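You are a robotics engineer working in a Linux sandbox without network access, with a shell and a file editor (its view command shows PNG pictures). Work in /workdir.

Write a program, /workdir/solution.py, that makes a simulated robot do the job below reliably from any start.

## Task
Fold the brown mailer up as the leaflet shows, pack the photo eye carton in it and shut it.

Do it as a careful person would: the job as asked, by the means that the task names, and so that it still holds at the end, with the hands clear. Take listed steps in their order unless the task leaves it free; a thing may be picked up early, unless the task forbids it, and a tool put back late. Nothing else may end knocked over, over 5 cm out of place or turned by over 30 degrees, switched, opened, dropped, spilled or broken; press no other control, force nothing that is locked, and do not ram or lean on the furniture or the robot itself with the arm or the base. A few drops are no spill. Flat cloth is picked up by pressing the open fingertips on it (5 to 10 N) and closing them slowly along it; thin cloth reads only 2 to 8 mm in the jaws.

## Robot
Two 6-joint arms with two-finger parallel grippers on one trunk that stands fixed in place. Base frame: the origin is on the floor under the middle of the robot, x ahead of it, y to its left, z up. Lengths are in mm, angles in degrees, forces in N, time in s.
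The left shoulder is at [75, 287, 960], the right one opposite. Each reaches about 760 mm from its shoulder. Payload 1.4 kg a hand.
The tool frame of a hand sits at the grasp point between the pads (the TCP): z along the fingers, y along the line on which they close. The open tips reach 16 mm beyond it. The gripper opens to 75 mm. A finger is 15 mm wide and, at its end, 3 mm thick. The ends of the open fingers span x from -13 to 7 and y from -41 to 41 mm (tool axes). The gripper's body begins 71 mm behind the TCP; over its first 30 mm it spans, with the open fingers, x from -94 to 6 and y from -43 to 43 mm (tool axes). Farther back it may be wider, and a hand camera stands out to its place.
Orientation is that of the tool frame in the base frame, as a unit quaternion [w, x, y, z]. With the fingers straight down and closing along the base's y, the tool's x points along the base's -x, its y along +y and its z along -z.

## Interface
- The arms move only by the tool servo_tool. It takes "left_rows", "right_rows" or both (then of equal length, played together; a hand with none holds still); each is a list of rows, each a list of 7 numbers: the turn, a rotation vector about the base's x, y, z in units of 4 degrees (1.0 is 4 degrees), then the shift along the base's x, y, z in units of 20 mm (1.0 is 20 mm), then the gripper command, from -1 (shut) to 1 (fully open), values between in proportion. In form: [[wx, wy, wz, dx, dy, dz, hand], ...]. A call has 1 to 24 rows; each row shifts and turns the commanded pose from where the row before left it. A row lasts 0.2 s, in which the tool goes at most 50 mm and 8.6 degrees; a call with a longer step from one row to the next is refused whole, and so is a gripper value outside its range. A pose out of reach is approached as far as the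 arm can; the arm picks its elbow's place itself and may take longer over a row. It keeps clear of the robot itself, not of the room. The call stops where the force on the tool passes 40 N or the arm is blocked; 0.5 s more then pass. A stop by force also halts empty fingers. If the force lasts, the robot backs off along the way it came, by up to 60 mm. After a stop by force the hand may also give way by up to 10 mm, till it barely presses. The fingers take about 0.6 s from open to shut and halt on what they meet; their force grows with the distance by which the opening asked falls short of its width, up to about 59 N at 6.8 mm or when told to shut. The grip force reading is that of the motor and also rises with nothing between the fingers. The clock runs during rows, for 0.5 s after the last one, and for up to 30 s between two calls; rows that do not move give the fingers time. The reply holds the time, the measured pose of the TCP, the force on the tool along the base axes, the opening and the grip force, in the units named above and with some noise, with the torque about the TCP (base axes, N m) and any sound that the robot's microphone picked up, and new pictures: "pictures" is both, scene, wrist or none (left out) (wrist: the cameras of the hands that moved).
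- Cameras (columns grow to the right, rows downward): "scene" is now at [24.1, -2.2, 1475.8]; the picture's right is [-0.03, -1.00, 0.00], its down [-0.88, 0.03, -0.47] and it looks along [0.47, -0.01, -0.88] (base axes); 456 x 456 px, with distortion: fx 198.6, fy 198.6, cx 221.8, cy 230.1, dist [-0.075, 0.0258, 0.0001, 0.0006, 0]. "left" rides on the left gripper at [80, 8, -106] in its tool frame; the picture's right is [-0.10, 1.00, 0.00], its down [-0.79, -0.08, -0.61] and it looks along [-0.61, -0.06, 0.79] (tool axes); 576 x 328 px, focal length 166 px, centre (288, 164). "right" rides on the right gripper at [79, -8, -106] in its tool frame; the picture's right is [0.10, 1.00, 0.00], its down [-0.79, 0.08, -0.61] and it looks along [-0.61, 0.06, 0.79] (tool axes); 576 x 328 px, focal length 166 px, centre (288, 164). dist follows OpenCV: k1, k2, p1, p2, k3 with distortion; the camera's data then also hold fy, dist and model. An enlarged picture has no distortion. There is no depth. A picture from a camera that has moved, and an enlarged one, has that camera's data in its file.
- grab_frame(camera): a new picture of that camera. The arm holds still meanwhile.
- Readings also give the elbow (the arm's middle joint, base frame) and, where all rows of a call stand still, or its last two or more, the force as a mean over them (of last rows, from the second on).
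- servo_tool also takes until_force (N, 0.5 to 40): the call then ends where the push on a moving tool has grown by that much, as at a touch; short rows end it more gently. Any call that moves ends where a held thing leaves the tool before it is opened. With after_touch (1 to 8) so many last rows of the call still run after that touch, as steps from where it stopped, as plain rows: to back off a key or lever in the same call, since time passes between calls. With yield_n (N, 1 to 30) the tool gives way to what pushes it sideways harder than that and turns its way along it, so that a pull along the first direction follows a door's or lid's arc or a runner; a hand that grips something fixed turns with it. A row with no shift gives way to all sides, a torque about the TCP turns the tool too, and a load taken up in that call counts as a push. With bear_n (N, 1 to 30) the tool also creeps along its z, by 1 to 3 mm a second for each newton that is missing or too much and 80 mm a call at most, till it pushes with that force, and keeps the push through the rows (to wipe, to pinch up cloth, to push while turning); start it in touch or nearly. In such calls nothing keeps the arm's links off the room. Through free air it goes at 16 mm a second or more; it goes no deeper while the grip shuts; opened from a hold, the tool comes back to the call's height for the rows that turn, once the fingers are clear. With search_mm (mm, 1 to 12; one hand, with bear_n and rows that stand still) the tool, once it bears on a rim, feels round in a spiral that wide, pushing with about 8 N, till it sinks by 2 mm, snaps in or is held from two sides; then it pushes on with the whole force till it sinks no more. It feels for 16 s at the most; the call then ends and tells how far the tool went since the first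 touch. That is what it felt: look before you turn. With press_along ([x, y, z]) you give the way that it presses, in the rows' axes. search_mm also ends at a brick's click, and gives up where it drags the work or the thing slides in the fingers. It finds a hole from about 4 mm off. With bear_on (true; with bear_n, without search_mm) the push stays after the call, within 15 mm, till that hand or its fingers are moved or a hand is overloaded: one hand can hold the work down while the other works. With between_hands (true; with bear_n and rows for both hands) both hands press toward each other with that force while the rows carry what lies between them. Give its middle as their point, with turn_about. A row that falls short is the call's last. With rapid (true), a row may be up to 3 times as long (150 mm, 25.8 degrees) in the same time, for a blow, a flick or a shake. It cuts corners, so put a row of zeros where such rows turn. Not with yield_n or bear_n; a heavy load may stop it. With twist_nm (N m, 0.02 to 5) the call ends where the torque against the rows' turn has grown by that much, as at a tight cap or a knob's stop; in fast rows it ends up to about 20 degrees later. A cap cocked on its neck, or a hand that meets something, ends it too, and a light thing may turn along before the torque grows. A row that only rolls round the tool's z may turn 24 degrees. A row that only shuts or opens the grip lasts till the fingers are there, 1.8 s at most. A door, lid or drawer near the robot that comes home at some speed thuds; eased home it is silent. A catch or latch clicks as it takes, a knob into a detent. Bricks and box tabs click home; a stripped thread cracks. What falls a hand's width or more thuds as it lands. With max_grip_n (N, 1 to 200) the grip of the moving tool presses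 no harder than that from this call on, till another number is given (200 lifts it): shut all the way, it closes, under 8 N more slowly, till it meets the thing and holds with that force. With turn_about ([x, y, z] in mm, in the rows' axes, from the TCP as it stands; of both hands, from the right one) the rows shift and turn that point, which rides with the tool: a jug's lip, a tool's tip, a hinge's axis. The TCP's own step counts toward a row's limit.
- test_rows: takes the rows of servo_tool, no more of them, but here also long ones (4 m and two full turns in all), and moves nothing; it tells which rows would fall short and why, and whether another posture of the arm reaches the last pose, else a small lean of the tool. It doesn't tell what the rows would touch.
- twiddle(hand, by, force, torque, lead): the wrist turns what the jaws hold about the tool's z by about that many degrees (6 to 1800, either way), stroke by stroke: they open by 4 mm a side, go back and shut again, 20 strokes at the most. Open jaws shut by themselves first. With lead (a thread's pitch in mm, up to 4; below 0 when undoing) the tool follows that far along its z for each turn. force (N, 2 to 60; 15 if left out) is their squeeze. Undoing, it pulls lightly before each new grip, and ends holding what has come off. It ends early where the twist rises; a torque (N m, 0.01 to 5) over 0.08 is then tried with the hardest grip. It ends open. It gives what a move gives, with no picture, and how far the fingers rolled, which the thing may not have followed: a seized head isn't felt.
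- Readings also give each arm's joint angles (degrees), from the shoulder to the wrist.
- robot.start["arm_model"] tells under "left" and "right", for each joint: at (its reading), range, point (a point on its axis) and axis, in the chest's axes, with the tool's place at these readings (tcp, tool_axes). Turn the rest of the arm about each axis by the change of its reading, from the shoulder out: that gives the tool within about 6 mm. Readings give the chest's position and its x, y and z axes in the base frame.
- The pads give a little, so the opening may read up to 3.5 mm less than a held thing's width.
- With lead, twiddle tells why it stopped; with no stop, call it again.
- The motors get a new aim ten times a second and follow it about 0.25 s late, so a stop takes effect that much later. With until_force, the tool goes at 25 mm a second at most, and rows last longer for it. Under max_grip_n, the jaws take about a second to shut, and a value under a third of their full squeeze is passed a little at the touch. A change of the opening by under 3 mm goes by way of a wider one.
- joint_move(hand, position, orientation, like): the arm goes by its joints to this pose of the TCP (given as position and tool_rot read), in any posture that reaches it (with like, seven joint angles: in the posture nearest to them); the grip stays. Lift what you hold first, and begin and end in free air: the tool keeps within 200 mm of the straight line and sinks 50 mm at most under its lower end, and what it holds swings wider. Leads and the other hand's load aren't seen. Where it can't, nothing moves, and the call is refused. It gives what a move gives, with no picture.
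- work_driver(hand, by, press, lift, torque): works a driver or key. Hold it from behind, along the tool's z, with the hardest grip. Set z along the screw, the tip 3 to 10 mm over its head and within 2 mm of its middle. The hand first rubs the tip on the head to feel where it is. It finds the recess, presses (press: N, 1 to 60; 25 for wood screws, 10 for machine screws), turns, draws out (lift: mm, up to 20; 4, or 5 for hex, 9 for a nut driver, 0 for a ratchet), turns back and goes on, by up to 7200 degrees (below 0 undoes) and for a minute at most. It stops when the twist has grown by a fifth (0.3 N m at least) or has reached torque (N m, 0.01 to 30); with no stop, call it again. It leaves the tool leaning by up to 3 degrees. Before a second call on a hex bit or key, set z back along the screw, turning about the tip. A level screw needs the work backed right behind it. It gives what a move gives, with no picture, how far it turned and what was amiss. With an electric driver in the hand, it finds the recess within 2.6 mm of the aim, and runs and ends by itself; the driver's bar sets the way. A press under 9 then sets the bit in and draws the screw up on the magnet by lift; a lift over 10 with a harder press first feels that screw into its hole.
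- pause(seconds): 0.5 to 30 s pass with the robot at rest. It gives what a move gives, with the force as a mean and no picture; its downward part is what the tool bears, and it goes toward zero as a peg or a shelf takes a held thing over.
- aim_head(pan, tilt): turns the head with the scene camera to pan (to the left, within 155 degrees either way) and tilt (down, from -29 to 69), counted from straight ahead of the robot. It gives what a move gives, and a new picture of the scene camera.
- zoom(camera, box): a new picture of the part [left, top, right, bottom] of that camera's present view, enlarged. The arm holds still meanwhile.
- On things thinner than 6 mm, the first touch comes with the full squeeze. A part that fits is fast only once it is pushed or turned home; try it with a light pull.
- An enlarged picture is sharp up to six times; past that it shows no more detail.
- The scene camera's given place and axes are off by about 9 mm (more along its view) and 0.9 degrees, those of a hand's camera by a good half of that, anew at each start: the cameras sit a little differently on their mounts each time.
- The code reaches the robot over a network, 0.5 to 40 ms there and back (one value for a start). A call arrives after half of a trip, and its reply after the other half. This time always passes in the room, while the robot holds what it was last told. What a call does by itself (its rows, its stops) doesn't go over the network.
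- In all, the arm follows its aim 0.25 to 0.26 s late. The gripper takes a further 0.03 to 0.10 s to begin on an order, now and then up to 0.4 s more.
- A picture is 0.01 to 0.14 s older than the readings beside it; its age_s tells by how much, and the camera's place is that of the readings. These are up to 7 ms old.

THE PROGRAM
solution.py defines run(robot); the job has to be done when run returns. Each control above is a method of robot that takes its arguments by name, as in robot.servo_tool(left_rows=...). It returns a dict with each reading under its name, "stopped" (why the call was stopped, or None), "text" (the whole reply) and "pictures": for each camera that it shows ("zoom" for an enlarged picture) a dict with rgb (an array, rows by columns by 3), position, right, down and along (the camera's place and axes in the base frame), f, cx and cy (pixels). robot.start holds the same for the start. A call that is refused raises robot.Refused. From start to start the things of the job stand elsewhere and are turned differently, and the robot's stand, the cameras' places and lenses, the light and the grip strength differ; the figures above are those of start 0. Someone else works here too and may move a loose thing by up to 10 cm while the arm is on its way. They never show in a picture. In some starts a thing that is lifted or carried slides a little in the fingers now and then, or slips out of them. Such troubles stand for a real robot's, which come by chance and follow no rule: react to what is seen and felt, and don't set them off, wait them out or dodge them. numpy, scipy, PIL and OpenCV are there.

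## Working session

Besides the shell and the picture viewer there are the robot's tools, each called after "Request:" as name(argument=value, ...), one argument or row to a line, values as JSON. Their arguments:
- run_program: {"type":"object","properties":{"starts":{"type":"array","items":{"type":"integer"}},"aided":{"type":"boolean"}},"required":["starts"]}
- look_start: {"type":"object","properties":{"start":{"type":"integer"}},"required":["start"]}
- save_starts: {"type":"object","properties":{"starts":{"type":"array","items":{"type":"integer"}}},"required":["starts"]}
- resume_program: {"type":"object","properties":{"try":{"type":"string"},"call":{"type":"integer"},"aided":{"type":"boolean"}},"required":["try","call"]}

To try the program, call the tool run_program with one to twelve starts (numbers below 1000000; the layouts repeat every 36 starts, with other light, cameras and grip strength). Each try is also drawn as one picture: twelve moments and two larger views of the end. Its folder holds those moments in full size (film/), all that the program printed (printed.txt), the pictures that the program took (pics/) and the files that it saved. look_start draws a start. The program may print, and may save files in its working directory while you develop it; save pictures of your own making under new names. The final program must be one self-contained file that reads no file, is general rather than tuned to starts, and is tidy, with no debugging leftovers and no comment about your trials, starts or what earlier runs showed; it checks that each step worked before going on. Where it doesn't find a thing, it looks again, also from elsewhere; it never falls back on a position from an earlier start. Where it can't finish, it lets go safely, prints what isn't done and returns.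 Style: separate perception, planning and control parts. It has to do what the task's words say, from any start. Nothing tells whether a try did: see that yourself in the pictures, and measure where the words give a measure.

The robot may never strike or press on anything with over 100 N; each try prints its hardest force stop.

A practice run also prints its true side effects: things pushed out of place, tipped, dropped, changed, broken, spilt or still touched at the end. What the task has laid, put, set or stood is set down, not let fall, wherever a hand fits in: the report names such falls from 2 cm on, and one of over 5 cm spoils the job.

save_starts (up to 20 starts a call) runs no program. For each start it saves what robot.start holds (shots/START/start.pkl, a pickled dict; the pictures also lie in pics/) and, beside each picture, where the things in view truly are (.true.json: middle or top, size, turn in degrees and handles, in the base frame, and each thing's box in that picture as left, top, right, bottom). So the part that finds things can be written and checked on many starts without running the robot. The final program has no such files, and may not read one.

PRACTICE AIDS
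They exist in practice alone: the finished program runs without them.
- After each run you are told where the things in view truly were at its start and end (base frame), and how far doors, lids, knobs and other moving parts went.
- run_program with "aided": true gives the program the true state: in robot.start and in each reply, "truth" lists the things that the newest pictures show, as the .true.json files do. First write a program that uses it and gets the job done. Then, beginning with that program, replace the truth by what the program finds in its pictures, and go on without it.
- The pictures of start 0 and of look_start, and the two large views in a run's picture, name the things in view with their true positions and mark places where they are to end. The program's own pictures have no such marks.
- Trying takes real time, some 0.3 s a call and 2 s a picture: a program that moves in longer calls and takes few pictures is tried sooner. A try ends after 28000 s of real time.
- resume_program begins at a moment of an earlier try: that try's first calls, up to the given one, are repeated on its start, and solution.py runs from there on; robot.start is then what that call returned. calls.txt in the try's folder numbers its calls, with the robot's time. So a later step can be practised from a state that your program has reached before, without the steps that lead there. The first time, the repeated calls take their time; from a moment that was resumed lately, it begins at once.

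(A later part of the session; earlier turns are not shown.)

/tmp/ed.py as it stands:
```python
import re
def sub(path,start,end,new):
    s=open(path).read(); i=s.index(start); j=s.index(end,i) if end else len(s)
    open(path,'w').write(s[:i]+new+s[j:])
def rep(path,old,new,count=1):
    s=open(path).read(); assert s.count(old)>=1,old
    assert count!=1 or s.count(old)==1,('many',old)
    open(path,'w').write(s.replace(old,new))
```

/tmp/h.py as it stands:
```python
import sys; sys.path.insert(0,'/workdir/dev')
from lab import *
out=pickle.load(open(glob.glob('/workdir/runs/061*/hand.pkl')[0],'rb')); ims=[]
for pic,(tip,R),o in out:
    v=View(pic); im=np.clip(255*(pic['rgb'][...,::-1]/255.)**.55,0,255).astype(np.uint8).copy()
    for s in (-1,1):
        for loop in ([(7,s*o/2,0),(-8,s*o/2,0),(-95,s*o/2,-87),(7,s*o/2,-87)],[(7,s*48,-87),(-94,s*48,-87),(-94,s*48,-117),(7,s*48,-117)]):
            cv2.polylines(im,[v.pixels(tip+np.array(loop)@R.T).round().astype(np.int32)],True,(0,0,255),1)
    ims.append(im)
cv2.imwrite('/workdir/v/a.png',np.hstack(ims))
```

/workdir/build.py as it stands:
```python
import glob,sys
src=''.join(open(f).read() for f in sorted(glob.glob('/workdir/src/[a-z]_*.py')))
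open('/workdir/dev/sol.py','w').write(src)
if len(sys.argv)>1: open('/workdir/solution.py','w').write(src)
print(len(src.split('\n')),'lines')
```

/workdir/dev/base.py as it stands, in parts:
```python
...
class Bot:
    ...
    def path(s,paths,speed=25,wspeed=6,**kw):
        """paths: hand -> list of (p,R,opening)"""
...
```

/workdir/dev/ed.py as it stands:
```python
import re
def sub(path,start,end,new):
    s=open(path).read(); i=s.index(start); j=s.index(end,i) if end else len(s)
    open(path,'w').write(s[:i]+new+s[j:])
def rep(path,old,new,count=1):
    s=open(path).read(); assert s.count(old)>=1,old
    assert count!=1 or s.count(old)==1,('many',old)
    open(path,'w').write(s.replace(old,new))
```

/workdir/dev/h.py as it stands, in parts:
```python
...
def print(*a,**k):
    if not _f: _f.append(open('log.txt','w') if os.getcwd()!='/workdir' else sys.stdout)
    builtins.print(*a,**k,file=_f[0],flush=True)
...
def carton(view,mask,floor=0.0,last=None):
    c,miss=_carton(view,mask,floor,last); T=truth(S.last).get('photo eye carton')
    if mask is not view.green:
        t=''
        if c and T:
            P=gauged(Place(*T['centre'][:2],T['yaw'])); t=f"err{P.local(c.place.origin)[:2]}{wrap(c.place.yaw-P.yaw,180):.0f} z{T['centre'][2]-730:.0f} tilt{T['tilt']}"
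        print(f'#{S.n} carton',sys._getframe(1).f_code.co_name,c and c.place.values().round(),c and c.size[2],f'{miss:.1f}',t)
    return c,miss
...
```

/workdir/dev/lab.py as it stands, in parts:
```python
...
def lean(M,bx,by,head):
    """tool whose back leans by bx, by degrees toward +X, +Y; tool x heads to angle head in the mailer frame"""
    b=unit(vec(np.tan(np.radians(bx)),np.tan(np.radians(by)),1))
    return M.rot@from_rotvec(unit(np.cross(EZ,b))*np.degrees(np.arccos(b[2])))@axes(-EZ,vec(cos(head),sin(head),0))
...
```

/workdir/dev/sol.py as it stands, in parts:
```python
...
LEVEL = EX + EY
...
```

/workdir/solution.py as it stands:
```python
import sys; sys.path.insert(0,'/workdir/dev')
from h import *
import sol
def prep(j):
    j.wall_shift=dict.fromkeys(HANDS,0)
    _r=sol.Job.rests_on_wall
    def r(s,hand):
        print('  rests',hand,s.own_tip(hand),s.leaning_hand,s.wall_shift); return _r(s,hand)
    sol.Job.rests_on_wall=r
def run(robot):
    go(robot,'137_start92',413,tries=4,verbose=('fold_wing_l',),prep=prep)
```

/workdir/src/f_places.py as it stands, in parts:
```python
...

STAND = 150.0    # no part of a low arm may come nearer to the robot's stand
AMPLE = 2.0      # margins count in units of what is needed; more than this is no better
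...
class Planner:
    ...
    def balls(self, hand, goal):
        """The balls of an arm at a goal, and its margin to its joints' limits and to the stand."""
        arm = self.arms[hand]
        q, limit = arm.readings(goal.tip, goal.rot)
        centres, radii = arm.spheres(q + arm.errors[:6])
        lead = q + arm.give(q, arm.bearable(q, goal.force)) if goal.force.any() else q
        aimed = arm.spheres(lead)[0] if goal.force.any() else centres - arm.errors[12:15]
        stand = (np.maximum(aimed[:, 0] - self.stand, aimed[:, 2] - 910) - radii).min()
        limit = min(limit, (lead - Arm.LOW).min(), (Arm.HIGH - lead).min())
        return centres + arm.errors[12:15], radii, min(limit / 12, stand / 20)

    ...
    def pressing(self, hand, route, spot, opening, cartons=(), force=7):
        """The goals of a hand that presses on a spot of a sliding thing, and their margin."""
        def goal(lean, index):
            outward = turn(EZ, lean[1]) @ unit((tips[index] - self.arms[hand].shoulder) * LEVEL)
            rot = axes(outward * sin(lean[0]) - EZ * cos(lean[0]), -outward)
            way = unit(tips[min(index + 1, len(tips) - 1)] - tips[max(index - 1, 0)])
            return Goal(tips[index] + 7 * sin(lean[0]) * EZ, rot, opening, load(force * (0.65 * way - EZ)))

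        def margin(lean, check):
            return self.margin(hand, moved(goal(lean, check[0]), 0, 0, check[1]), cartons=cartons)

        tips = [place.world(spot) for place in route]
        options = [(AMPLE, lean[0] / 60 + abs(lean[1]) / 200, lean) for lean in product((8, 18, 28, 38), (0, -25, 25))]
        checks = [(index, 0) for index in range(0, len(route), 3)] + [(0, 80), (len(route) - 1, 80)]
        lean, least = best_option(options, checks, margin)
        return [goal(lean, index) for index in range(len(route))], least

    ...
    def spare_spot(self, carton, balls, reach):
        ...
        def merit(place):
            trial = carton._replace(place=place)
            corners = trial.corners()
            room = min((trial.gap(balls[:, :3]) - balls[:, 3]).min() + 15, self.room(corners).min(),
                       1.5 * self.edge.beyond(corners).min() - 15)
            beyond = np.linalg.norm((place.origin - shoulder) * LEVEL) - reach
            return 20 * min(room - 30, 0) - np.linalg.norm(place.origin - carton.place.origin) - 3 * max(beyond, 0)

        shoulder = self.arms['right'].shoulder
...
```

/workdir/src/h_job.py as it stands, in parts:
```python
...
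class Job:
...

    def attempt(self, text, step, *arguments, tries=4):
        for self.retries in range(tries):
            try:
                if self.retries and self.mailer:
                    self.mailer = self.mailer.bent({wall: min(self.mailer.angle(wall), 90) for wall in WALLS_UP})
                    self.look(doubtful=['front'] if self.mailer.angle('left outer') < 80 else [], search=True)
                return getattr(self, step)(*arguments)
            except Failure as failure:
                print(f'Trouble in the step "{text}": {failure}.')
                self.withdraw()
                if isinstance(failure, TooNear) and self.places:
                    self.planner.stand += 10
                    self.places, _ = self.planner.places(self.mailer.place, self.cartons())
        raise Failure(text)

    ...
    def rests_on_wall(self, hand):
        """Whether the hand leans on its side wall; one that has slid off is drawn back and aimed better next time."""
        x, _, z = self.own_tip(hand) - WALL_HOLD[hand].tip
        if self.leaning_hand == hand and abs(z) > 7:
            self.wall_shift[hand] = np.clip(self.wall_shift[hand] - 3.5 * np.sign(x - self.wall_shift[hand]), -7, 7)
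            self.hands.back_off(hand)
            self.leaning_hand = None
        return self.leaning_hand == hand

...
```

```bash
cd /workdir; cut -c1-170 runs/138_start92/log.txt | head -90
```

```text
== #413 fold_wing_l t651
  rests right [ 601.5 -104.6  198.8] None {'left': 0, 'right': 0}
#414 look lean_on 0.94 err[-1.3  0.7]0.0 mv[ 1. -1.]0 
 #420 r [85.6 14.5 70. ] e [-0.4 -1.5  0. ] 0d o0.0 g36 f5 
 #421 r [84.  15.6 62. ] e [-2.  -0.4  2. ] 0d o0.0 g35 f3 
 #422 r [83.3 12.7 57. ] e [-2.7 -3.3 -3. ] 1d o0.0 g36 f9 
#424 look lean_on 0.91 err[-1.6  0.9]0.1 mv[ 2. -1.]-0 
  rests right [83.3 12.9 56.4] right {'left': 0, 'right': 0}
#425 look fold_wing 0.92 err[-1.6  0.9]0.1 mv[ 2. -1.]-0 Lw-0/?
 #427 l [131.   64.6 145.1] e [0.4 1.  1.1] 0d o49.8 g0 f6 
 #428 l [111.4  63.  124.1] e [2.  0.7 1.3] 0d o49.8 g0 f2 
 #429 l [110.7  62.6 124.1] e [1.3 0.3 1.3] 0d o2.1 g53 f6 
 #431 l [ 78.8  33.  126. ] e [-1.3 -2.5  1.6] 2d o2.1 g53 f7 
 #432 l [ 96.2  39.  125.8] e [-1.7 -1.2  1.7] 1d o2.0 g53 f5 
 #433 l [121.8  19.7 159.1] e [5.8 3.7 1.8] 1d o16.0 g0 f3 
#435 look fold_wing 0.88 err[-1.5  1.3]0.0 mv[ 4. -2.]0 lid-3/1 Lw47/?
  rests right [81.5 11.4 52.7] right {'left': 0, 'right': 0}
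#438 look lean_on 0.91 err[-1.1  1.1]0.0 mv[ 4. -2.]-0 
 #443 r [89.5 15.7 69.5] e [ 0.  -0.3 -0.5] 0d o0.0 g37 f5 
 #444 r [87.1 17.7 67.7] e [-2.4  1.7  7.7] 1d o0.0 g36 f7 
 #445 r [87.4 16.1 66. ] e [-2.1  0.1  6. ] 0d o0.0 g36 f15 
#447 look lean_on 0.90 err[-1.9  0.8]-0.1 mv[ 1. -0.]0 
  rests right [88.4 15.3 65.9] right {'left': 0, 'right': np.float64(3.5)}
 #452 l [142.7  66.3 122.5] e [ 0.6  0.9 -0.2] 0d o36.2 g0 f2 
 #453 l [ 93.1  62.9 124.2] e [0.7 2.6 1. ] 1d o46.1 g0 f7 
 #454 l [ 71.7  62.1 123.8] e [4.  2.7 0.5] 1d o34.0 g0 f5 
 #455 l [ 71.9  66.3 123.3] e [8.5 1.3 0.6] 1d o4.1 g12 f3 
 #456 l [108.6  58.3 122.6] e [ 4.6 -1.  -0.7] 1d o48.2 g0 f6 
 #457 l [142.9  58.8 123.7] e [ 3.9 -0.5  0.4] 1d o48.2 g0 f6 
#459 look fold_wing 0.88 err[-1.4  1.2]-0.2 mv[ 1. -1.]0 lid-2/-1 Lw91/89
  rests right [88.1 14.8 65.5] right {'left': 0, 'right': np.float64(3.5)}
== #459 fold_wing_r t721
  rests left [ 330.6 -113.1  198.8] right {'left': 0, 'right': np.float64(3.5)}
#463 look lean_on 0.90 err[-1.1  1.3]-0.0 mv[ 1. -1.]0 
#472 look lean_on 0.92 err[-1.1  1.2]-0.0 mv[ 1. -1.]0 
  rests left [91.8 14.3 55.9] left {'left': 0, 'right': np.float64(3.5)}
#473 look fold_wing 0.90 err[-1.2  1.3]-0.0 mv[ 1. -1.]0 Rw-0/?
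#484 look fold_wing 0.91 err[-1.3  1.1]-0.0 mv[ 1. -1.]-0 lid-1/-0 Rw49/?
  rests left [90.7 14.3 55.9] left {'left': 0, 'right': np.float64(3.5)}
#496 look fold_wing 0.88 err[-1.1  1.2]-0.0 mv[ 1. -1.]0 lid-1/-1 Rw87/90
  rests left [90.9 14.  56. ] left {'left': 0, 'right': np.float64(3.5)}
== #496 fold_flap t787
  rests left [90.9 14.  56. ] left {'left': 0, 'right': np.float64(3.5)}
#511 look fold_flap 0.94 err[-1.2  1.2]0.1 mv[2. 2.]2 B89/89 lid3/3 flap55/56
== #511 shut_lid t826
  rests left [90.7 13.9 55.9] left {'left': 0, 'right': np.float64(3.5)}
#578 look lid_is_shut 0.83 err[-1.4  1.5]0.1 mv[ 2. -1.]-0 B93/91 lid89/91 flap90/89
DONE Lo=90 Lt=83 Li=96 Lw=89 LF=90 LB=90 Ro=90 Rt=88 F=89 B=91 lid=91 RF=90 RB=90 Ri=92 flap=89 Rw=90
track 6.0
calls 579 real 897s cpu 11s sim 1027s
```

```bash
cd /workdir; grep -h -B3 -A6 "would meet" runs/137_start85/log.txt runs/137_start87/log.txt | cut -c1-220; sed -n 1,139p src/c_arm.py
```

```text
#208 look tuck_ears 0.86 err[-0.2  0.5]-0.2 mv[ 1. -0.]-0 B73/72 LF76/80 LB76/?
== #208 lock_side_l t591
#214 look fold_side 0.89 err[-0.2  0.1]-0.0 mv[ 3. -6.]-0 Lo19/?
   #216 ! left hand out of reach, approached as far as the arm can: row 1 (row 1: the arm would meet the robot's body; s
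   stop l [216.7   2.2  19.5] F [1.3 1.9 6.9] q [-16.  32. 152. -11.  45.  40.] in settle
   stop r [ 64.4 -56.5  11.8] F [1.4 5.1 3.1] q [  26.   51.   86.   49.   51. -105.] in settle
Trouble in the step "lock the side wall on the left": an arm came too near to the robot.
places d245 1 sc(398,62,-41) wa(386,98,-53) le(410,44,-53) ri(398,168,-95) li(374,121,-89) 0.7
#224 look attempt 0.91 err[0.2 0.6]-0.1 mv[ 2. -3.]0 F81/?
#225 look side_stands 0.93 err[0.  0.7]-0.2 mv[-0. -1.]0 B74/? LF81/80 LB80/75 Lo17/19 Lt25/1 Li-24/0
#226 look pinch_front 0.92 err[0.  0.7]-0.2 mv[-0. -1.]0 Lt25/1 Li-24/0
#235 look pinch_front 0.89 err[-0.4  0.6]-0.3 mv[-1.  4.]0 F87/88 Lt25/1
   #237 ! left hand out of reach, approached as far as the arm can: row 1 (row 1: the arm would meet the robot's body; s
   stop l [217.9   2.4  17.2] F [1.5 2.  6.7] q [-16.  33. 151. -10.  45.  38.] in settle
   stop r [ 63.2 -58.5  23.9] F [-0.1 -3.6  5.8] q [  26.   50.   85.   52.   52. -105.] in settle
Trouble in the step "lock the side wall on the left": an arm came too near to the robot.
places d245 1 sc(398,62,-41) wa(386,98,-53) le(422,58,-53) ri(398,168,-95) li(374,121,-89) 0.6
#245 look attempt 0.89 err[-0.1  0.1]-0.5 mv[  3. -10.]-2 F81/? Lt25/1 Li-24/0
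#246 look side_stands 0.91 err[-0.3  0.4]-0.5 mv[ 0. -0.]0 B75/? LF81/80 LB79/75 Lo16/19 Lt27/1 Li-24/0
--
#202 look tuck_ears 0.87 err[0.1 0.9]-0.1 mv[1. 0.]-1 B74/73 LF83/80 LB77/?
== #202 lock_side_l t567
#208 look fold_side 0.86 err[0.2 0.6]0.0 mv[-2. -6.]-0 Lo17/?
   #209 ! left hand out of reach, approached as far as the arm can: row 6 (row 6: the arm would meet the robot's body; s
   stop l [225.7   3.5  33.1] F [0.4 1.8 1.5] q [-20.  26. 151.   1.  46.  25.] in follow
   stop r [ 62.7 -57.4  14.7] F [0.6 5.4 4.4] q [  29.   49.   88.   45.   54. -102.] in follow
Trouble in the step "lock the side wall on the left": an arm came too near to the robot.
places d248 1 sc(410,71,-53) wa(386,102,-53) le(422,62,-53) ri(362,197,-89) li(374,126,-89) 0.7
#217 look attempt 0.99 err[0.2 0.9]-0.1 mv[ 4. -6.]-0 F83/?
#218 look side_stands 0.98 err[-0.1  1. ]-0.2 mv[-0. -1.]0 B75/? LF81/80 LB79/76 Lo14/17 Lt26/1 Li-23/0


# ---------------------------------------------------------------------------- model: the arms
# An arm's pose is that of its tip: the point midway between the ends of its fingers.

TIP = vec(0, 0, 16)
NO_FORCE = np.zeros(6)
Sighting = namedtuple('Sighting', 'joints lead mount position rot weight')


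class Arm:
    """Kinematics of one arm, and the errors between what its motors read and where it truly is."""
    LOW = vec(-148, -88, 2, -88, 2, -118)
    HIGH = vec(173, 118, 175, 88, 178, 118)
    LINKS = np.array([[20, 0, 0], [0, 0, 264], [-60, 0, 245], [0, 0, 74], [0, 0, 0], [44, 0, 182.3]])
    CENTRES = np.array([[0, 0, 0], [0, 0, 132], [-54, 0, 122], [0, 0, 55], [0, 0, 35], [0, 0, 90]])
    MASSES = vec(0.15, 1.47, 0.98, 0.47, 0.4, 0.8)
    STIFFNESS = vec(80, 80, 80, 10, 10, 10)            # N m per radian
    FRICTION = vec(0.37, 0.47, 0.4, 0.62, 0.65, 0.62)  # lead of the command that starts an unloaded joint
    BINDING = vec(0.086, 0.086, 0.086, 0.38, 0.38, 0.38)  # and its growth for each N m of load
    SAG = vec(0, 0.039, 0.084, 0.254, 0.579, 0)        # degrees per N m of weight
    PLAY = vec(0.175, 0.071, 0.031, 0.05, 0.104, 0.062)
    # Balls that cover the arm: link, middle in the link's frame, radius.
    BALLS = np.array([
        (1, 0, 0, 130, 45), (1, 0, 0, 200, 45), (2, 0, 0, 0, 60), (2, -55, 0, 40, 52), (2, -60, 0, 100, 42),
        (2, -60, 0, 150, 40), (2, -60, 0, 200, 38), (2, -60, 0, 245, 38), (3, -42, 0, 28, 34), (3, -45, 0, 74, 33),
        (3, -72, 0, 74, 37), (4, 0, 0, -12, 35), (4, 0, 0, 25, 32), (4, 0, 0, 55, 33),
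        *[(5, x, y, 95, 26) for x in (-30, 0, 30) for y in (-27, 27)], (5, 12, 0, 130, 32), (5, 36, 0, 160, 16),
        (5, 55, 0, 45, 12), (5, 90, 0, 50, 12), (5, 128, 0, 55, 31)])
    # Unknown at the start: joint offsets, camera shift and turn, shoulder shift and turn.
    USUAL = vec(*[0] * 16, -0.75, 0)
    SPREAD = vec(0.5, 0.5, 0.5, 2.5, 2, 1.5, 4, 4, 4, 0.5, 0.5, 0.5, 16, 14, 8, 0.3, 0.4, 1)

    def __init__(self, hand, shoulder):
        self.sign, self.shoulder = SIGN[hand], np.asarray(shoulder, float)
        self.errors, self.sightings = self.USUAL.copy(), []

    def links(self, q):
        """Each joint's point and axis and each link's orientation, then the tip."""
        s, point, rot = self.sign, self.shoulder, np.eye(3)
        points, spins, rots = [], [], []
        for axis, angle, link in zip((s * EZ, EY, EY, EY, s * EX, s * EZ), q - vec(0, 0, 0, 0, 90, 0),
                                     self.LINKS):
            points.append(point)
            spins.append(rot @ axis)
            rot = rot @ turn(axis, angle)
            rots.append(rot)
            point = point + rot @ link
        return np.array(points), np.array(spins), np.array(rots), point

    def forward(self, q):
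        _, _, rots, tip = self.links(q)
        return tip, rots[-1]

    def spheres(self, q):
        points, _, rots, _ = self.links(q)
        link = self.BALLS[:, 0]
        return points[link] + np.einsum('kij,kj->ki', rots[link], self.BALLS[:, 1:4]), self.BALLS[:, 4]

    def inverse(self, tip, rot):
        """Joint angles for a pose, and how far they are from the nearest limit."""
        wrist = tip - rot @ self.LINKS[5] - self.shoulder
        heading = bearing(wrist)
        r = turn(EZ, -heading) @ rot
        pitch = (bearing((r[2, 2], r[0, 2])) + 60) % 360 - 60
        out, up = np.hypot(*wrist[:2]) - 20 - 74 * sin(pitch), wrist[2] - 74 * cos(pitch)
        upper, lower, span = 264, np.hypot(60, 245), np.hypot(out, up)
        bend = np.degrees(np.arccos(np.clip((span**2 - upper**2 - lower**2) / (2 * upper * lower), -1, 1)))
        shoulder = bearing((up, out)) - bearing((upper + lower * cos(bend), lower * sin(bend)))
        elbow = bend + bearing((245, 60))
        q = vec(self.sign * heading, shoulder, elbow, pitch - shoulder - elbow,
                90 - self.sign * np.degrees(np.arcsin(np.clip(r[1, 2], -1, 1))),
                self.sign * bearing((r[1, 1], r[1, 0])))
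        return q, min((q - self.LOW).min(), (self.HIGH - q).min(), 0.7 * (upper + lower - span))

    def weight(self, q):
        """The torque of the arm's weight about each joint."""
        points, spins, rots, _ = self.links(q)
        centres = points + np.einsum('kij,kj->ki', rots, self.CENTRES)
        mass = np.cumsum(self.MASSES[::-1])[::-1, None]
        moment = np.cumsum((self.MASSES[:, None] * centres)[::-1], 0)[::-1] - mass * points
        return (np.cross(moment, -0.00981 * EZ) * spins).sum(1)

    def sag(self, q):
        return self.SAG * self.weight(q)

    def levers(self, q):
        """The tip's shift for a radian of each joint."""
        points, spins, _, tip = self.links(q)
        return np.cross(spins, tip - points)

    def torques(self, q, load):
        """The joint torques in N m at which the tip gives out this force and this moment in N mm."""
        points, spins, _, tip = self.links(q)
        return (np.cross(spins, tip - points) @ load[:3] + spins @ load[3:]) / 1000

    def give(self, q, load):
        """The lead of the command over the joints that makes the tip give out this load."""
        return np.degrees(self.torques(q, load) / self.STIFFNESS)

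    def friction(self, q, load=NO_FORCE):
        return self.FRICTION + self.BINDING * np.abs(self.weight(q) - self.torques(q, load))

    def bearable(self, q, load):
        """The load, scaled down till the lead that it takes does not count as a blocked arm."""
        if np.linalg.norm(load[:3]) < 12:
            return load
        (tip0, rot0), (tip1, rot1) = self.forward(q), self.forward(q + self.give(q, load))
        return load * min(1, 88 / np.linalg.norm(tip1 - tip0), 13 / np.linalg.norm(to_rotvec(rot1 @ rot0.T)))

    def true_pose(self, q, lead, errors=None):
        """Where the tip truly is at these readings; lead is the command less the reading."""
        errors = self.errors if errors is None else errors
        tip, rot = self.forward(q + errors[:6] + self.sag(q) - self.PLAY * np.clip(lead / self.friction(q), -1, 1))
        lean = from_rotvec(errors[15:])
        return self.shoulder + errors[12:15] + lean @ (tip - self.shoulder), lean @ rot

    def readings(self, tip, rot):
        """The readings at which the tip truly has this pose, and their margin to the limits."""
        lean = from_rotvec(self.errors[15:])
        q, margin = self.inverse(self.shoulder + (tip - self.shoulder - self.errors[12:15]) @ lean, lean.T @ rot)
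        q = q - self.errors[:6] - self.sag(q)
        return q, min((q - self.LOW).min(), (self.HIGH - q).min(), margin + 3)

    def camera_pose(self, q, lead, mount, errors=None):
        errors = self.errors if errors is None else errors
        tip, rot = self.true_pose(q, lead, errors)
        return tip + rot @ (mount[0] + errors[6:9]), rot @ from_rotvec(errors[9:12]) @ mount[1]

    def learn(self, sightings):
        """Fit the errors to measured poses of the hand's camera."""
        def misfit(errors):
            rows = [(errors - self.USUAL) / self.SPREAD]
            for seen in sightings:
                position, rot = self.camera_pose(seen.joints, seen.lead, seen.mount, errors)
                rows.append(seen.weight @ np.r_[position - seen.position, to_rotvec(rot @ seen.rot.T)])
            return np.concatenate(rows)

        self.errors = least_squares(misfit, self.errors, x_scale=self.SPREAD, max_nfev=4).x
```

```bash
cd /workdir; cat dev/troom.py; grep -l "would meet" runs/*/log.txt | tr '\n' ' '
```

```text
import sys,pickle,time
sys.path.insert(0,'/workdir/dev')
from sol import *
np.set_printoptions(precision=0,suppress=True,linewidth=200)
D=pickle.load(open('/workdir/data/survey.pkl','rb'))
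arms={h:Arm(h,(60,-300*SIGN[h],960)) for h in HANDS}
for k in map(int,sys.argv[1:]):
    m,e,l,y,g=D[k]; t=time.time()
    P=Planner(arms,e,l,[g] if g else [])
    s=f'{k} c{y.place.values()}'
    for it in range(3):
        pl,mg=P.places(m.place,[y]); s+=f' m{mg:.2f}'
        p0,m0=(pl,mg) if mg>0.75 else P.places(m.place,[])
        pk=P.packing(y,P.tray_at(pl))[1]; s+=f'/{m0:.2f} pk{pk:.2f}'
        if m0<mg+0.2 and pk>0.35: break
        tg=P.picking_spot(y,m,P.tray_at(p0),P.workroom(p0))
        if np.linalg.norm(tg.origin-y.place.origin)<25: s+=' stay'; break
        route=P.route(y._replace(place=Place(0,0,0)).shell()-TABLE*EZ,y.place,tg,[m])
        _,pm=P.pressing('right',route,(0,0,26),24,[m],5)
        rm=min(P.room(y._replace(place=r).shell(),[m]).min() for r in route)
        y=y._replace(place=tg); s+=f' ->{tg.values()} e{e.beyond(y.corners()).min():.0f} press{pm:.1f} room{rm:.0f}'
    print(s,'lid',pl['lid'].values(),f'{time.time()-t:.0f}s',flush=True)
    M=P.tray_at(pl); mg=P.packing(y,M)[1]
    if mg<0.25:
        tg=P.picking_spot(y,M,M); print('    then',tg.values(),round(P.packing(y._replace(place=tg),M)[1],2),flush=True)
runs/019_start16/log.txt runs/020_start16/log.txt runs/031_start14/log.txt runs/036_start14/log.txt runs/042_start14/log.txt runs/046_start14/log.txt runs/061_start14/log.txt runs/069_start14/log.txt runs/070_start14/log.txt runs/072_start14/log.txt runs/117_start15/log.txt runs/130_start41/log.txt runs/135_start24/log.txt runs/135_start56/log.txt runs/137_start85/log.txt runs/137_start87/log.txt 
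```

```bash
cd /workdir; for r in 117_start15 130_start41 135_start24 135_start56; do echo $r; grep -h -A3 "would meet" runs/$r/log.txt | cut -c1-150; done; grep -h "places" runs/137*/log.txt | cut -c1-140
```

```text
117_start15
   #39 ! right hand out of reach, approached as far as the arm can: row 1 (row 1: the arm would meet the robot's body; 
Trouble in the step "learn where the hands are": the arm was stopped: it came too near to the robot.
#44 look attempt 0.97 err[-0.   0.7]-0.0 mv[-0. -1.]0 
#66 look calibrate 0.97 err[-0.   0.6]0.0 mv[ 0. -1.]0 
130_start41
   #215 ! left hand out of reach, approached as far as the arm can: row 1 (row 1: the arm would meet the robot's body; s
Trouble in the step "lock the side wall on the left": the arm was stopped: it came too near to the robot.
#221 look attempt 0.95 err[0.5 0.4]-0.3 mv[ 2. -4.]1 
#222 look pinch_front 0.95 err[0.6 0.5]-0.3 mv[-1. -0.]0 
--
   #232 ! left hand out of reach, approached as far as the arm can: row 19 (row 19: the arm would meet the robot's body;
Trouble in the step "lock the side wall on the left": the arm was stopped: it came too near to the robot.
#238 look attempt 0.93 err[0.1 1.1]0.1 mv[ 4. -6.]-0 
#239 look pinch_front 0.93 err[0.1 1. ]0.1 mv[-0. -1.]-0 
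135_start24
   #91 ! left hand out of reach, approached as far as the arm can: row 3 (row 3: the arm would meet the robot's body; s
   stop l [ 32.1 -29.4   4.3] F [ 2.3 -0.1 10.2] q [ 57.  32. 122.   2.  84.   5.] in follow
   stop r [ 300.  -286.3  197.8] F [-4.  -0.8 -1.9] q [-31.   3. 110.  67.  91. -33.] in follow
Trouble in the step "crease the front and back walls": an arm came too near to the robot.
   #92 ! left hand out of reach, approached as far as the arm can: row 4 (row 4: the arm would meet the robot's body; s
   stop l [ 32.1 -29.1   4.7] F [-3.3 -0.5  8.9] q [ 57.  32. 122.   2.  84.   5.] in follow
   stop r [ 300.1 -286.3  197.9] F [-2.6 -0.7 -1.8] q [-31.   3. 110.  67.  91. -33.] in follow
places d95 1 sc(314,-61,-48) wa(374,85,-60) le(410,15,-60) ri(350,207,-84) li(386,46,-90) -0.4
135_start56
   #571 ! right hand out of reach, approached as far as the arm can: row 24 (row 24: the arm would meet the robot's body
   stop l [88.8 13.  54. ] F [ 1.9  0.5 23.1] q [ -4.  35. 109.  38.  58.  -4.] in follow
   stop r [165.2 -69.6 111.9] F [3.1 0.7 3.3] q [ 70.  24. 160. -65. 123. -58.] in follow
Trouble in the step "shut the lid": an arm came too near to the robot.
   #572 ! right hand out of reach, approached as far as the arm can: row 4 (row 4: the arm would meet the robot's body; 
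   stop l [88.8 13.  54. ] F [ 1.8 -0.9 22.7] q [ -4.  35. 109.  38.  58.  -4.] in follow
   stop r [162.5 -68.8 115. ] F [3.6 1.5 4.1] q [ 70.  24. 160. -66. 123. -59.] in follow
places d266 0 sc(422,84,-60) wa(422,59,-54) le(458,17,-54) ri(410,170,-90) li(386,134,-90) 0.4
--
   #603 ! right hand out of reach, approached as far as the arm can: row 23 (row 23: the arm would meet the robot's body
   stop l [88.7 13.1 53.9] F [ 1.8 -0.8 22.5] q [ -6.  36. 107.  41.  58.  -8.] in follow
   stop r [179.1 -72.6 121.4] F [2.8 0.5 2.4] q [ 72.  18. 157. -54. 127. -51.] in follow
Trouble in the step "shut the lid": an arm came too near to the robot.
   #604 ! right hand out of reach, approached as far as the arm can: row 4 (row 4: the arm would meet the robot's body; 
   stop l [88.7 13.2 53.9] F [ 1.5 -0.4 23. ] q [ -6.  36. 107.  41.  58.  -8.] in follow
   stop r [175.5 -71.9 124.4] F [ 2.4 -1.4  2.9] q [ 72.  18. 157. -55. 127. -52.] in follow
places d266 0 sc(422,78,-54) wa(434,46,-54) le(458,17,-54) ri(410,170,-90) li(386,134,-90) 0.3
--
   #635 ! right hand out of reach, approached as far as the arm can: row 24 (row 24: the arm would meet the robot's body
   stop l [88.5 13.4 54. ] F [ 1.  -0.3 23. ] q [ -9.  37. 105.  44.  58. -11.] in follow
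   stop r [180.6 -72.1 124.5] F [ 3.  -0.5  2.4] q [ 74.  18. 153. -49. 129. -50.] in follow
Trouble in the step "shut the lid": an arm came too near to the robot.
   #636 ! right hand out of reach, approached as far as the arm can: row 4 (row 4: the arm would meet the robot's body; 
   stop l [88.5 13.4 54. ] F [ 1.5  0.4 22.4] q [ -9.  37. 105.  44.  58. -11.] in follow
   stop r [178.6 -72.8 124.8] F [1.8 0.4 0.3] q [ 74.  18. 153. -50. 129. -50.] in follow
places d266 0 sc(422,78,-54) wa(434,46,-54) le(470,31,-54) ri(410,170,-90) li(386,134,-90) 0.2
places d96 1 sc(350,-92,-54) wa(350,-46,-60) le(362,-78,-72) ri(374,138,-102) li(362,18,-90) 1.1
places d96 1 sc(350,-92,-54) wa(350,-46,-60) le(362,-78,-72) ri(374,138,-102) li(362,18,-90) 1.1
places d167 1 sc(326,30,-48) wa(362,149,-60) le(350,22,-84) ri(374,164,-102) li(362,92,-84) -0.4
places d167 0 sc(374,-40,-36) wa(374,60,-60) le(398,-36,-72) ri(374,181,-96) li(362,92,-84) 1.5
places d167 1 sc(374,-40,-36) wa(374,60,-60) le(398,-36,-72) ri(374,181,-96) li(362,92,-84) 1.5
places d155 1 sc(326,13,-48) wa(362,4,-60) le(374,-20,-84) ri(386,135,-102) li(386,55,-90) -0.4
places d155 0 sc(374,-45,-42) wa(374,17,-60) le(434,-64,-72) ri(398,123,-102) li(386,55,-90) 0.7
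places d155 1 sc(374,-45,-42) wa(374,17,-60) le(434,-64,-72) ri(398,123,-102) li(386,55,-90) 0.7
places d155 0 sc(374,-45,-42) wa(374,17,-60) le(434,-64,-72) ri(398,123,-102) li(386,55,-90) 0.7
places d244 1 sc(386,66,-34) wa(386,88,-58) le(422,62,-52) ri(422,146,-94) li(386,115,-94) 0.2
places d244 0 sc(398,42,-28) wa(386,88,-58) le(422,37,-52) ri(422,146,-94) li(386,115,-94) 0.5
places d244 1 sc(398,42,-28) wa(386,88,-58) le(422,37,-52) ri(422,146,-94) li(386,115,-94) 0.5
places d244 0 sc(398,42,-28) wa(386,88,-58) le(422,37,-52) ri(422,146,-94) li(386,115,-94) 0.5
places d244 1 sc(398,42,-28) wa(386,88,-58) le(422,37,-52) ri(422,146,-94) li(386,115,-94) 0.5
places d244 0 sc(398,42,-28) wa(386,88,-58) le(422,37,-52) ri(422,146,-94) li(386,115,-94) 0.5
places d244 1 sc(398,42,-28) wa(386,88,-58) le(422,37,-52) ri(422,146,-94) li(386,115,-94) 0.5
places d244 0 sc(398,42,-28) wa(386,88,-58) le(422,37,-52) ri(422,146,-94) li(386,115,-94) 0.5
places d244 1 sc(398,42,-28) wa(386,88,-58) le(422,37,-52) ri(422,146,-94) li(386,115,-94) 0.5
places d245 1 sc(350,119,-47) wa(362,109,-59) le(386,94,-53) ri(362,193,-89) li(374,121,-89) -0.4
places d245 0 sc(374,103,-53) wa(386,98,-53) le(410,44,-53) ri(398,168,-95) li(374,121,-89) 0.7
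places d245 1 sc(374,103,-53) wa(386,98,-53) le(410,44,-53) ri(398,168,-95) li(374,121,-89) 0.7
places d245 0 sc(374,103,-53) wa(386,98,-53) le(410,44,-53) ri(398,168,-95) li(374,121,-89) 0.7
places d245 1 sc(398,62,-41) wa(386,98,-53) le(410,44,-53) ri(398,168,-95) li(374,121,-89) 0.7
places d245 1 sc(398,62,-41) wa(386,98,-53) le(422,58,-53) ri(398,168,-95) li(374,121,-89) 0.6
places d248 1 sc(362,111,-47) wa(374,114,-53) le(398,60,-53) ri(362,197,-89) li(374,126,-89) 0.8
places d248 1 sc(362,111,-47) wa(374,114,-53) le(398,60,-53) ri(362,197,-89) li(374,126,-89) 0.8
places d248 1 sc(410,71,-53) wa(386,102,-53) le(422,62,-53) ri(362,197,-89) li(374,126,-89) 0.7
places d249 1 sc(398,87,-60) wa(374,87,-54) le(422,34,-54) ri(386,172,-90) li(350,149,-90) 0.4
places d249 0 sc(398,87,-60) wa(374,87,-54) le(422,34,-54) ri(386,172,-90) li(350,149,-90) 0.4
places d249 1 sc(398,87,-60) wa(374,87,-54) le(422,34,-54) ri(386,172,-90) li(350,149,-90) 0.4
places d249 0 sc(398,87,-60) wa(374,87,-54) le(422,34,-54) ri(386,172,-90) li(350,149,-90) 0.4
places d200 1 sc(374,31,-47) wa(386,72,-59) le(434,-27,-65) ri(398,138,-101) li(386,46,-89) 1.2
places d200 1 sc(374,31,-47) wa(410,86,-53) le(434,-27,-65) ri(398,138,-101) li(386,46,-89) 1.2
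places d200 1 sc(386,19,-47) wa(398,35,-59) le(434,-27,-65) ri(398,138,-101) li(386,46,-89) 1.2
places d197 1 sc(338,71,-53) wa(350,78,-59) le(410,-8,-65) ri(374,132,-101) li(362,65,-89) 0.9
places d197 1 sc(350,59,-53) wa(350,78,-59) le(422,-20,-65) ri(374,132,-101) li(362,65,-89) 1.0
places d87 1 sc(314,-66,-46) wa(374,79,-58) le(410,10,-58) ri(338,210,-82) li(362,60,-82) -0.4
places d87 0 sc(314,-66,-46) wa(362,66,-58) le(374,-87,-76) ri(374,106,-100) li(386,41,-88) -0.4
```

```bash
cd /workdir; python3 - <<'E'
import sys; sys.path.insert(0,'dev')
from ed import *
f='src/f_places.py'
rep(f,"STAND = 150.0    # no part of a low arm may come nearer to the robot's stand","STAND = 150.0    # how far a low arm keeps from the robot's stand; a tightly bent one keeps farther")
rep(f,"        stand = (np.maximum(aimed[:, 0] - self.stand, aimed[:, 2] - 910) - radii).min()\n",
"        stand = (np.maximum(aimed[:, 0] - self.stand - 1.5 * max(q[2] - 140, 0), aimed[:, 2] - 910) - radii).min()\n")
rep(f,"""        options = [(AMPLE, lean[0] / 60 + abs(lean[1]) / 200, lean) for lean in product((8, 18, 28, 38), (0, -25, 25))]
""","""        leans = product(range(8, 50 if spot[2] > 20 else 40, 10), (0, -25, 25))
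        options = [(AMPLE, lean[0] / 60 + abs(lean[1]) / 200, lean) for lean in leans]
""")
rep(f,"""            beyond = np.linalg.norm((place.origin - shoulder) * LEVEL) - reach
            return 20 * min(room - 30, 0) - np.linalg.norm(place.origin - carton.place.origin) - 3 * max(beyond, 0)
""","""            radius = np.linalg.norm((place.origin - shoulder) * LEVEL)
            return (20 * min(room - 30, 0) - np.linalg.norm(place.origin - carton.place.origin)
                    - 3 * max(radius - reach, 0) - 20 * max(radius - 600, 0))
""")
h='src/h_job.py'
rep(h,"self.planner.stand += 10","self.planner.stand += 14")
rep(h,"tries=4):\n        for self.retries","tries=5):\n        for self.retries")
rep(h,"if self.leaning_hand == hand and abs(z) > 7:","if self.leaning_hand == hand and not -7 < z < 12:")
E
python3 build.py; (python3 dev/troom.py 0 1 2 3 4 5 6 7 8 > /tmp/a.txt 2>&1 & python3 dev/troom.py 9 10 11 12 13 14 15 16 17 > /tmp/b.txt 2>&1; wait); cat /tmp/a.txt /tmp/b.txt
```

```text
2438 lines
0 c[ 556. -113.   79.] m0.23/1.09 pk0.33 ->[ 576. -253.   63.] e29 press2.0 room4 m1.09/1.09 pk0.47 lid [374.  58. -89.] 46s
1 c[ 647. -161.   32.] m0.75/0.85 pk0.35 stay lid [374. 118. -88.] 29s
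2 c[ 544. -202.  112.] m0.67/1.40 pk0.75 ->[ 584. -222.  109.] e58 press2.0 room101 m1.40/1.40 pk-0.47 stay lid [362.  77. -83.] 58s
    then [ 544. -222.  110.] 0.75
3 c[ 604. -201.   88.] m0.74/0.74 pk-2.06 ->[ 584. -261.   82.] e70 press2.0 room17 m0.74/0.74 pk0.21 stay lid [386.  61. -88.] 70s
    then [ 564. -261.   82.] 0.63
4 c[ 656. -115.   37.] m0.82/0.82 pk0.23 ->[ 636. -195.   30.] e28 press2.0 room56 m0.89/0.89 pk0.36 lid [386. 100. -90.] 27s
5 c[ 582. -106.   32.] m0.60/1.05 pk0.31 ->[ 642. -206.   20.] e47 press2.0 room67 m1.05/1.05 pk0.21 stay lid [374.  64. -88.] 41s
    then [ 522. -106.   34.] 0.63
6 c[645. -66.  63.] m0.23/0.34 pk0.08 ->[ 645. -146.   56.] e39 press2.0 room53 m0.34/0.34 pk0.41 lid [362. 154. -88.] 61s
7 c[562. -64.  78.] m0.65/1.15 pk0.21 ->[ 602. -204.   63.] e38 press2.0 room9 m1.15/1.15 pk0.19 stay lid [362.  82. -84.] 43s
    then [ 542. -144.   71.] 0.63
8 c[ 586. -181.    7.] m0.70/0.96 pk0.47 ->[ 586. -301.   -6.] e42 press2.0 room2 m0.96/0.96 pk0.47 lid [374.  59. -89.] 49s
9 c[ 564. -155.   36.] m0.02/1.18 pk0.47 ->[ 564. -295.   20.] e30 press2.0 room18 m1.18/1.18 pk0.63 lid [374.  58. -90.] 50s
10 c[ 521. -163.   28.] m-0.38/1.37 pk0.68 ->[ 601. -263.   16.] e43 press2.0 room90 m1.37/1.37 pk0.47 lid [386.  61. -88.] 46s
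11 c[ 515. -275.  168.] m-0.12/0.69 pk0.68 ->[ 575. -335.  161.] e42 press2.0 room20 m0.69/0.69 pk0.54 lid [386.  14. -90.] 58s
12 c[ 544. -134.   71.] m0.03/0.51 pk0.63 ->[ 584. -214.   62.] e59 press2.0 room60 m0.51/0.51 pk0.47 lid [374.  63. -89.] 54s
13 c[547. -69.  51.] m-0.39/0.92 pk0.47 ->[ 647. -189.   36.] e41 press2.0 room62 m0.92/0.92 pk0.19 stay lid [386.  96. -90.] 37s
    then [527. -69.  52.] 0.47
14 c[ 551. -171.  118.] m0.15/1.40 pk0.71 ->[ 591. -231.  111.] e54 press2.0 room56 m1.40/1.40 pk-0.14 stay lid [362.  77. -82.] 40s
    then [ 551. -211.  113.] 0.71
15 c[ 676. -108.   36.] m0.87/0.87 pk0.01 ->[ 656. -188.   30.] e37 press2.0 room48 m0.87/0.87 pk0.35 stay lid [374. 116. -89.] 31s
16 c[ 527. -137.  140.] m-0.31/1.08 pk0.14 ->[ 627. -237.  127.] e30 press2.0 room40 m1.08/1.08 pk-0.08 stay lid [374.  63. -88.] 48s
    then [ 547. -157.  137.] 0.33
17 c[ 649. -138.   58.] m0.54/0.62 pk0.01 ->[ 649. -178.   54.] e29 press2.0 room93 m0.62/0.62 pk0.41 lid [374. 133. -89.] 71s
```

```bash
cd /workdir; python3 build.py x; python3 -m pyflakes solution.py 2>&1 | head; awk 'length>125{print FILENAME":"FNR": "length}' src/*.py; python3 - <<'E'
import ast,re
s=open('/workdir/solution.py').read(); t=ast.parse(s)
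names=set()
for n in ast.walk(t):
    if isinstance(n,(ast.FunctionDef,ast.ClassDef)): names.add(n.name)
    if isinstance(n,ast.Assign):
        for x in n.targets:
            for y in ast.walk(x):
                if isinstance(y,ast.Name) and y.id.isupper(): names.add(y.id)
for n in sorted(names):
    if len(re.findall(r'\b'+n+r'\b',s))<2: print('unused',n)
for m in re.findall(r'^(?:from \S+ )?import (.*)$',s,re.M):
    for n in m.split(','):
        n=n.split(' as ')[-1].strip()
        if len(re.findall(r'\b'+n+r'\b',s))<2: print('unused import',n)
E
grep -n "#" solution.py | cut -c1-170; grep -n "print(\|open(\|truth" solution.py; sed -n 1,30p solution.py
```

```text
2438 lines
python3.13: No module named pyflakes
src/d_see.py:231: 127
src/e_strokes.py:526: 131
src/e_strokes.py:551: 128
src/f_places.py:8: 131
src/f_places.py:178: 132
src/f_places.py:271: 127
src/f_places.py:289: 130
src/g_ctl.py:70: 127
unused run
17:# ---------------------------------------------------------------------------------- geometry
114:# ---------------------------------------------------------------------------- model: the card
115:# The mailer's frame lies under the middle of its floor: x to its right, y toward its lid.
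281:# ---------------------------------------------------------------------------- model: the arms
282:# An arm's pose is that of its tip: the point midway between the ends of its fingers.
296:    STIFFNESS = vec(80, 80, 80, 10, 10, 10)            # N m per radian
297:    FRICTION = vec(0.37, 0.47, 0.4, 0.62, 0.65, 0.62)  # lead of the command that starts an unloaded joint
298:    BINDING = vec(0.086, 0.086, 0.086, 0.38, 0.38, 0.38)  # and its growth for each N m of load
299:    SAG = vec(0, 0.039, 0.084, 0.254, 0.579, 0)        # degrees per N m of weight
301:    # Balls that cover the arm: link, middle in the link's frame, radius.
308:    # Unknown at the start: joint offsets, camera shift and turn, shoulder shift and turn.
420:# -------------------------------------------------------------------------------- perception
772:    # Where the colour ends at card, at a hand or at the picture's rim, the carton may go on unseen.
789:# ---------------------------------------------------------------------- planning: the strokes
790:# Strokes are written in the mailer's frame as for the right hand. The left hand plays them
791:# mirrored, so that x points to each hand's own side. A lean is the tool's tilt toward x, its
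792:# tilt toward y and the heading of its own x.
796:Grip = namedtuple('Grip', 'x y slant side')   # a pinch on the front wall
1380:# ----------------------------------------------------------------------- planning: the places
1382:STAND = 150.0    # how far a low arm keeps from the robot's stand; a tightly bent one keeps farther
1383:AMPLE = 2.0      # margins count in units of what is needed; more than this is no better
1678:# ----------------------------------------------------------------------------------- control
1738:                # The stop has dropped both commands, so take them up again where they were.
1857:            # A stop leaves the robot's command uncertain; a move to an absolute pose sets it again.
1912:# ----------------------------------------------------------------------------------- the job
1988:    # Looking
2081:    # Sliding and holding
2227:    # Folding
2302:    # Packing and shutting
1956:                print(f'Trouble in the step "{text}": {failure}.')
2434:        print('The mailer is folded, packed and shut.')
2437:        print(f'Gave up ({trouble}). Not done:', '; '.join(step[0] for step in job.left_to_do))
"""Fold the brown mailer, pack the photo eye carton in it and shut the lid.

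Lengths are in mm, angles in degrees, forces in N. The parts, in order: geometry, models of the
card and of the arms, perception, planning, control, and the job itself.
"""
import re
from collections import namedtuple
from itertools import chain, product

import cv2
import numpy as np
from scipy import ndimage
from scipy.optimize import least_squares
from scipy.spatial.distance import cdist
from scipy.spatial.transform import Rotation

# ---------------------------------------------------------------------------------- geometry

EX, EY, EZ = np.eye(3)
LEVEL = EX + EY
HANDS = ('left', 'right')
OTHER = {'left': 'right', 'right': 'left'}
SIGN = {'left': -1, 'right': 1}
TABLE = 730.0


class Failure(Exception):
    """A step could not be finished."""
```

```bash
cd /workdir; awk 'length>122{print FILENAME":"FNR": "$0}' src/*.py
```

```text
src/d_see.py:231:         (offset, found), (inner_offset, inner_found) = (ends(view, pixels, normals, reach) for ends in (card_ends, shade_ends))
src/e_strokes.py:73:     return Goal(place.world(goal.tip), place.rot @ goal.rot, goal.opening, (goal.force.reshape(2, 3) @ place.rot.T).ravel())
src/e_strokes.py:77:     goal = Goal(place.local(goal.tip), place.rot.T @ goal.rot, goal.opening, (goal.force.reshape(2, 3) @ place.rot).ravel())
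src/e_strokes.py:223:                  ((108, 48, (28, 38, -35), 170, 75), (120, 47, (24, 32, -35), 170, 60), (134, 47, (18, 22, -35), 185, 52))):
src/e_strokes.py:461:     yield stroke(hand, around(150, 1, 35, gap=4), *[around(180, 0, 29, gap=1.5, width=6)._replace(opening=3)] * 2, speed=4)
src/e_strokes.py:526:     rows = (57, min(flap, 70), 26, 37, 0), (57, 75, 30, 36, 0.3), (57, 92, 33, 35, 0.8), (57, 110, 36, 35, 1), (58, 123, 36, 35, 1)
src/e_strokes.py:551:                  on_lid(tilt + 3, radius, hand_tilt - 26, now.opening + 27, 1.5), on_lid(tilt + 7, radius, 2, 68, 1.5), track=4)
src/f_places.py:8: DRAG_SPOTS = [(x * s, y) for s in (1, -1) for x, y in ((60, -25), (60, 25), (120, 30), (120, -30), (178, 0), (55, 135), (55, 190))]
src/f_places.py:178:         for (left, a), (right, b) in product(*([self.pressing(hand, route, spot, 0, cartons) for spot in spots] for hand in HANDS)):
src/f_places.py:232:             around = [(*point, radius) for card, radius in ((mailer, 20), (tray, clear)) for point in card.points(GRID[::7])]
src/f_places.py:271:                    for flip, tilt, shift, end, roll in product((0, 180), range(-42, 43, 6), (0, -18, 18), (0, 180), (3, 6, 9))]
src/f_places.py:280:             via, beside = (to_world(goal, mailer.place, 'right') for goal in (moved(own, x, y, 40), way_into_tray(own)[0]))
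src/f_places.py:289:         options = [(1.0, np.linalg.norm(goals[1].tip - grip.tip) / 500 + max(40 - self.edge.beyond(goals[1].tip), 0) / 100, goals)
src/g_ctl.py:31:         return q + levers @ np.linalg.solve(levers.T @ levers + 4 * np.eye(3), self.read_pose(hand)[0] - arm.forward(q)[0])
src/g_ctl.py:70:                 raise Failure(self.reply['stopped']) if self.reply['stopped'] else TooNear('an arm came too near to the robot')
src/g_ctl.py:185:                                                orientation=list(map(float, np.roll(Rotation.from_matrix(rot).as_quat(), 1))),
src/h_job.py:84:         loose = [name for name in NAMES if name.split()[-1] in CREASE_SCAN and name in (*LOOSE_CREASES, *changed, *doubtful)]
src/h_job.py:160:                     weight = np.linalg.inv(np.linalg.cholesky(found[1] + np.diag(vec(0.5, 0.5, 0.4, 0.09, 0.09, 0.08) ** 2)))
```

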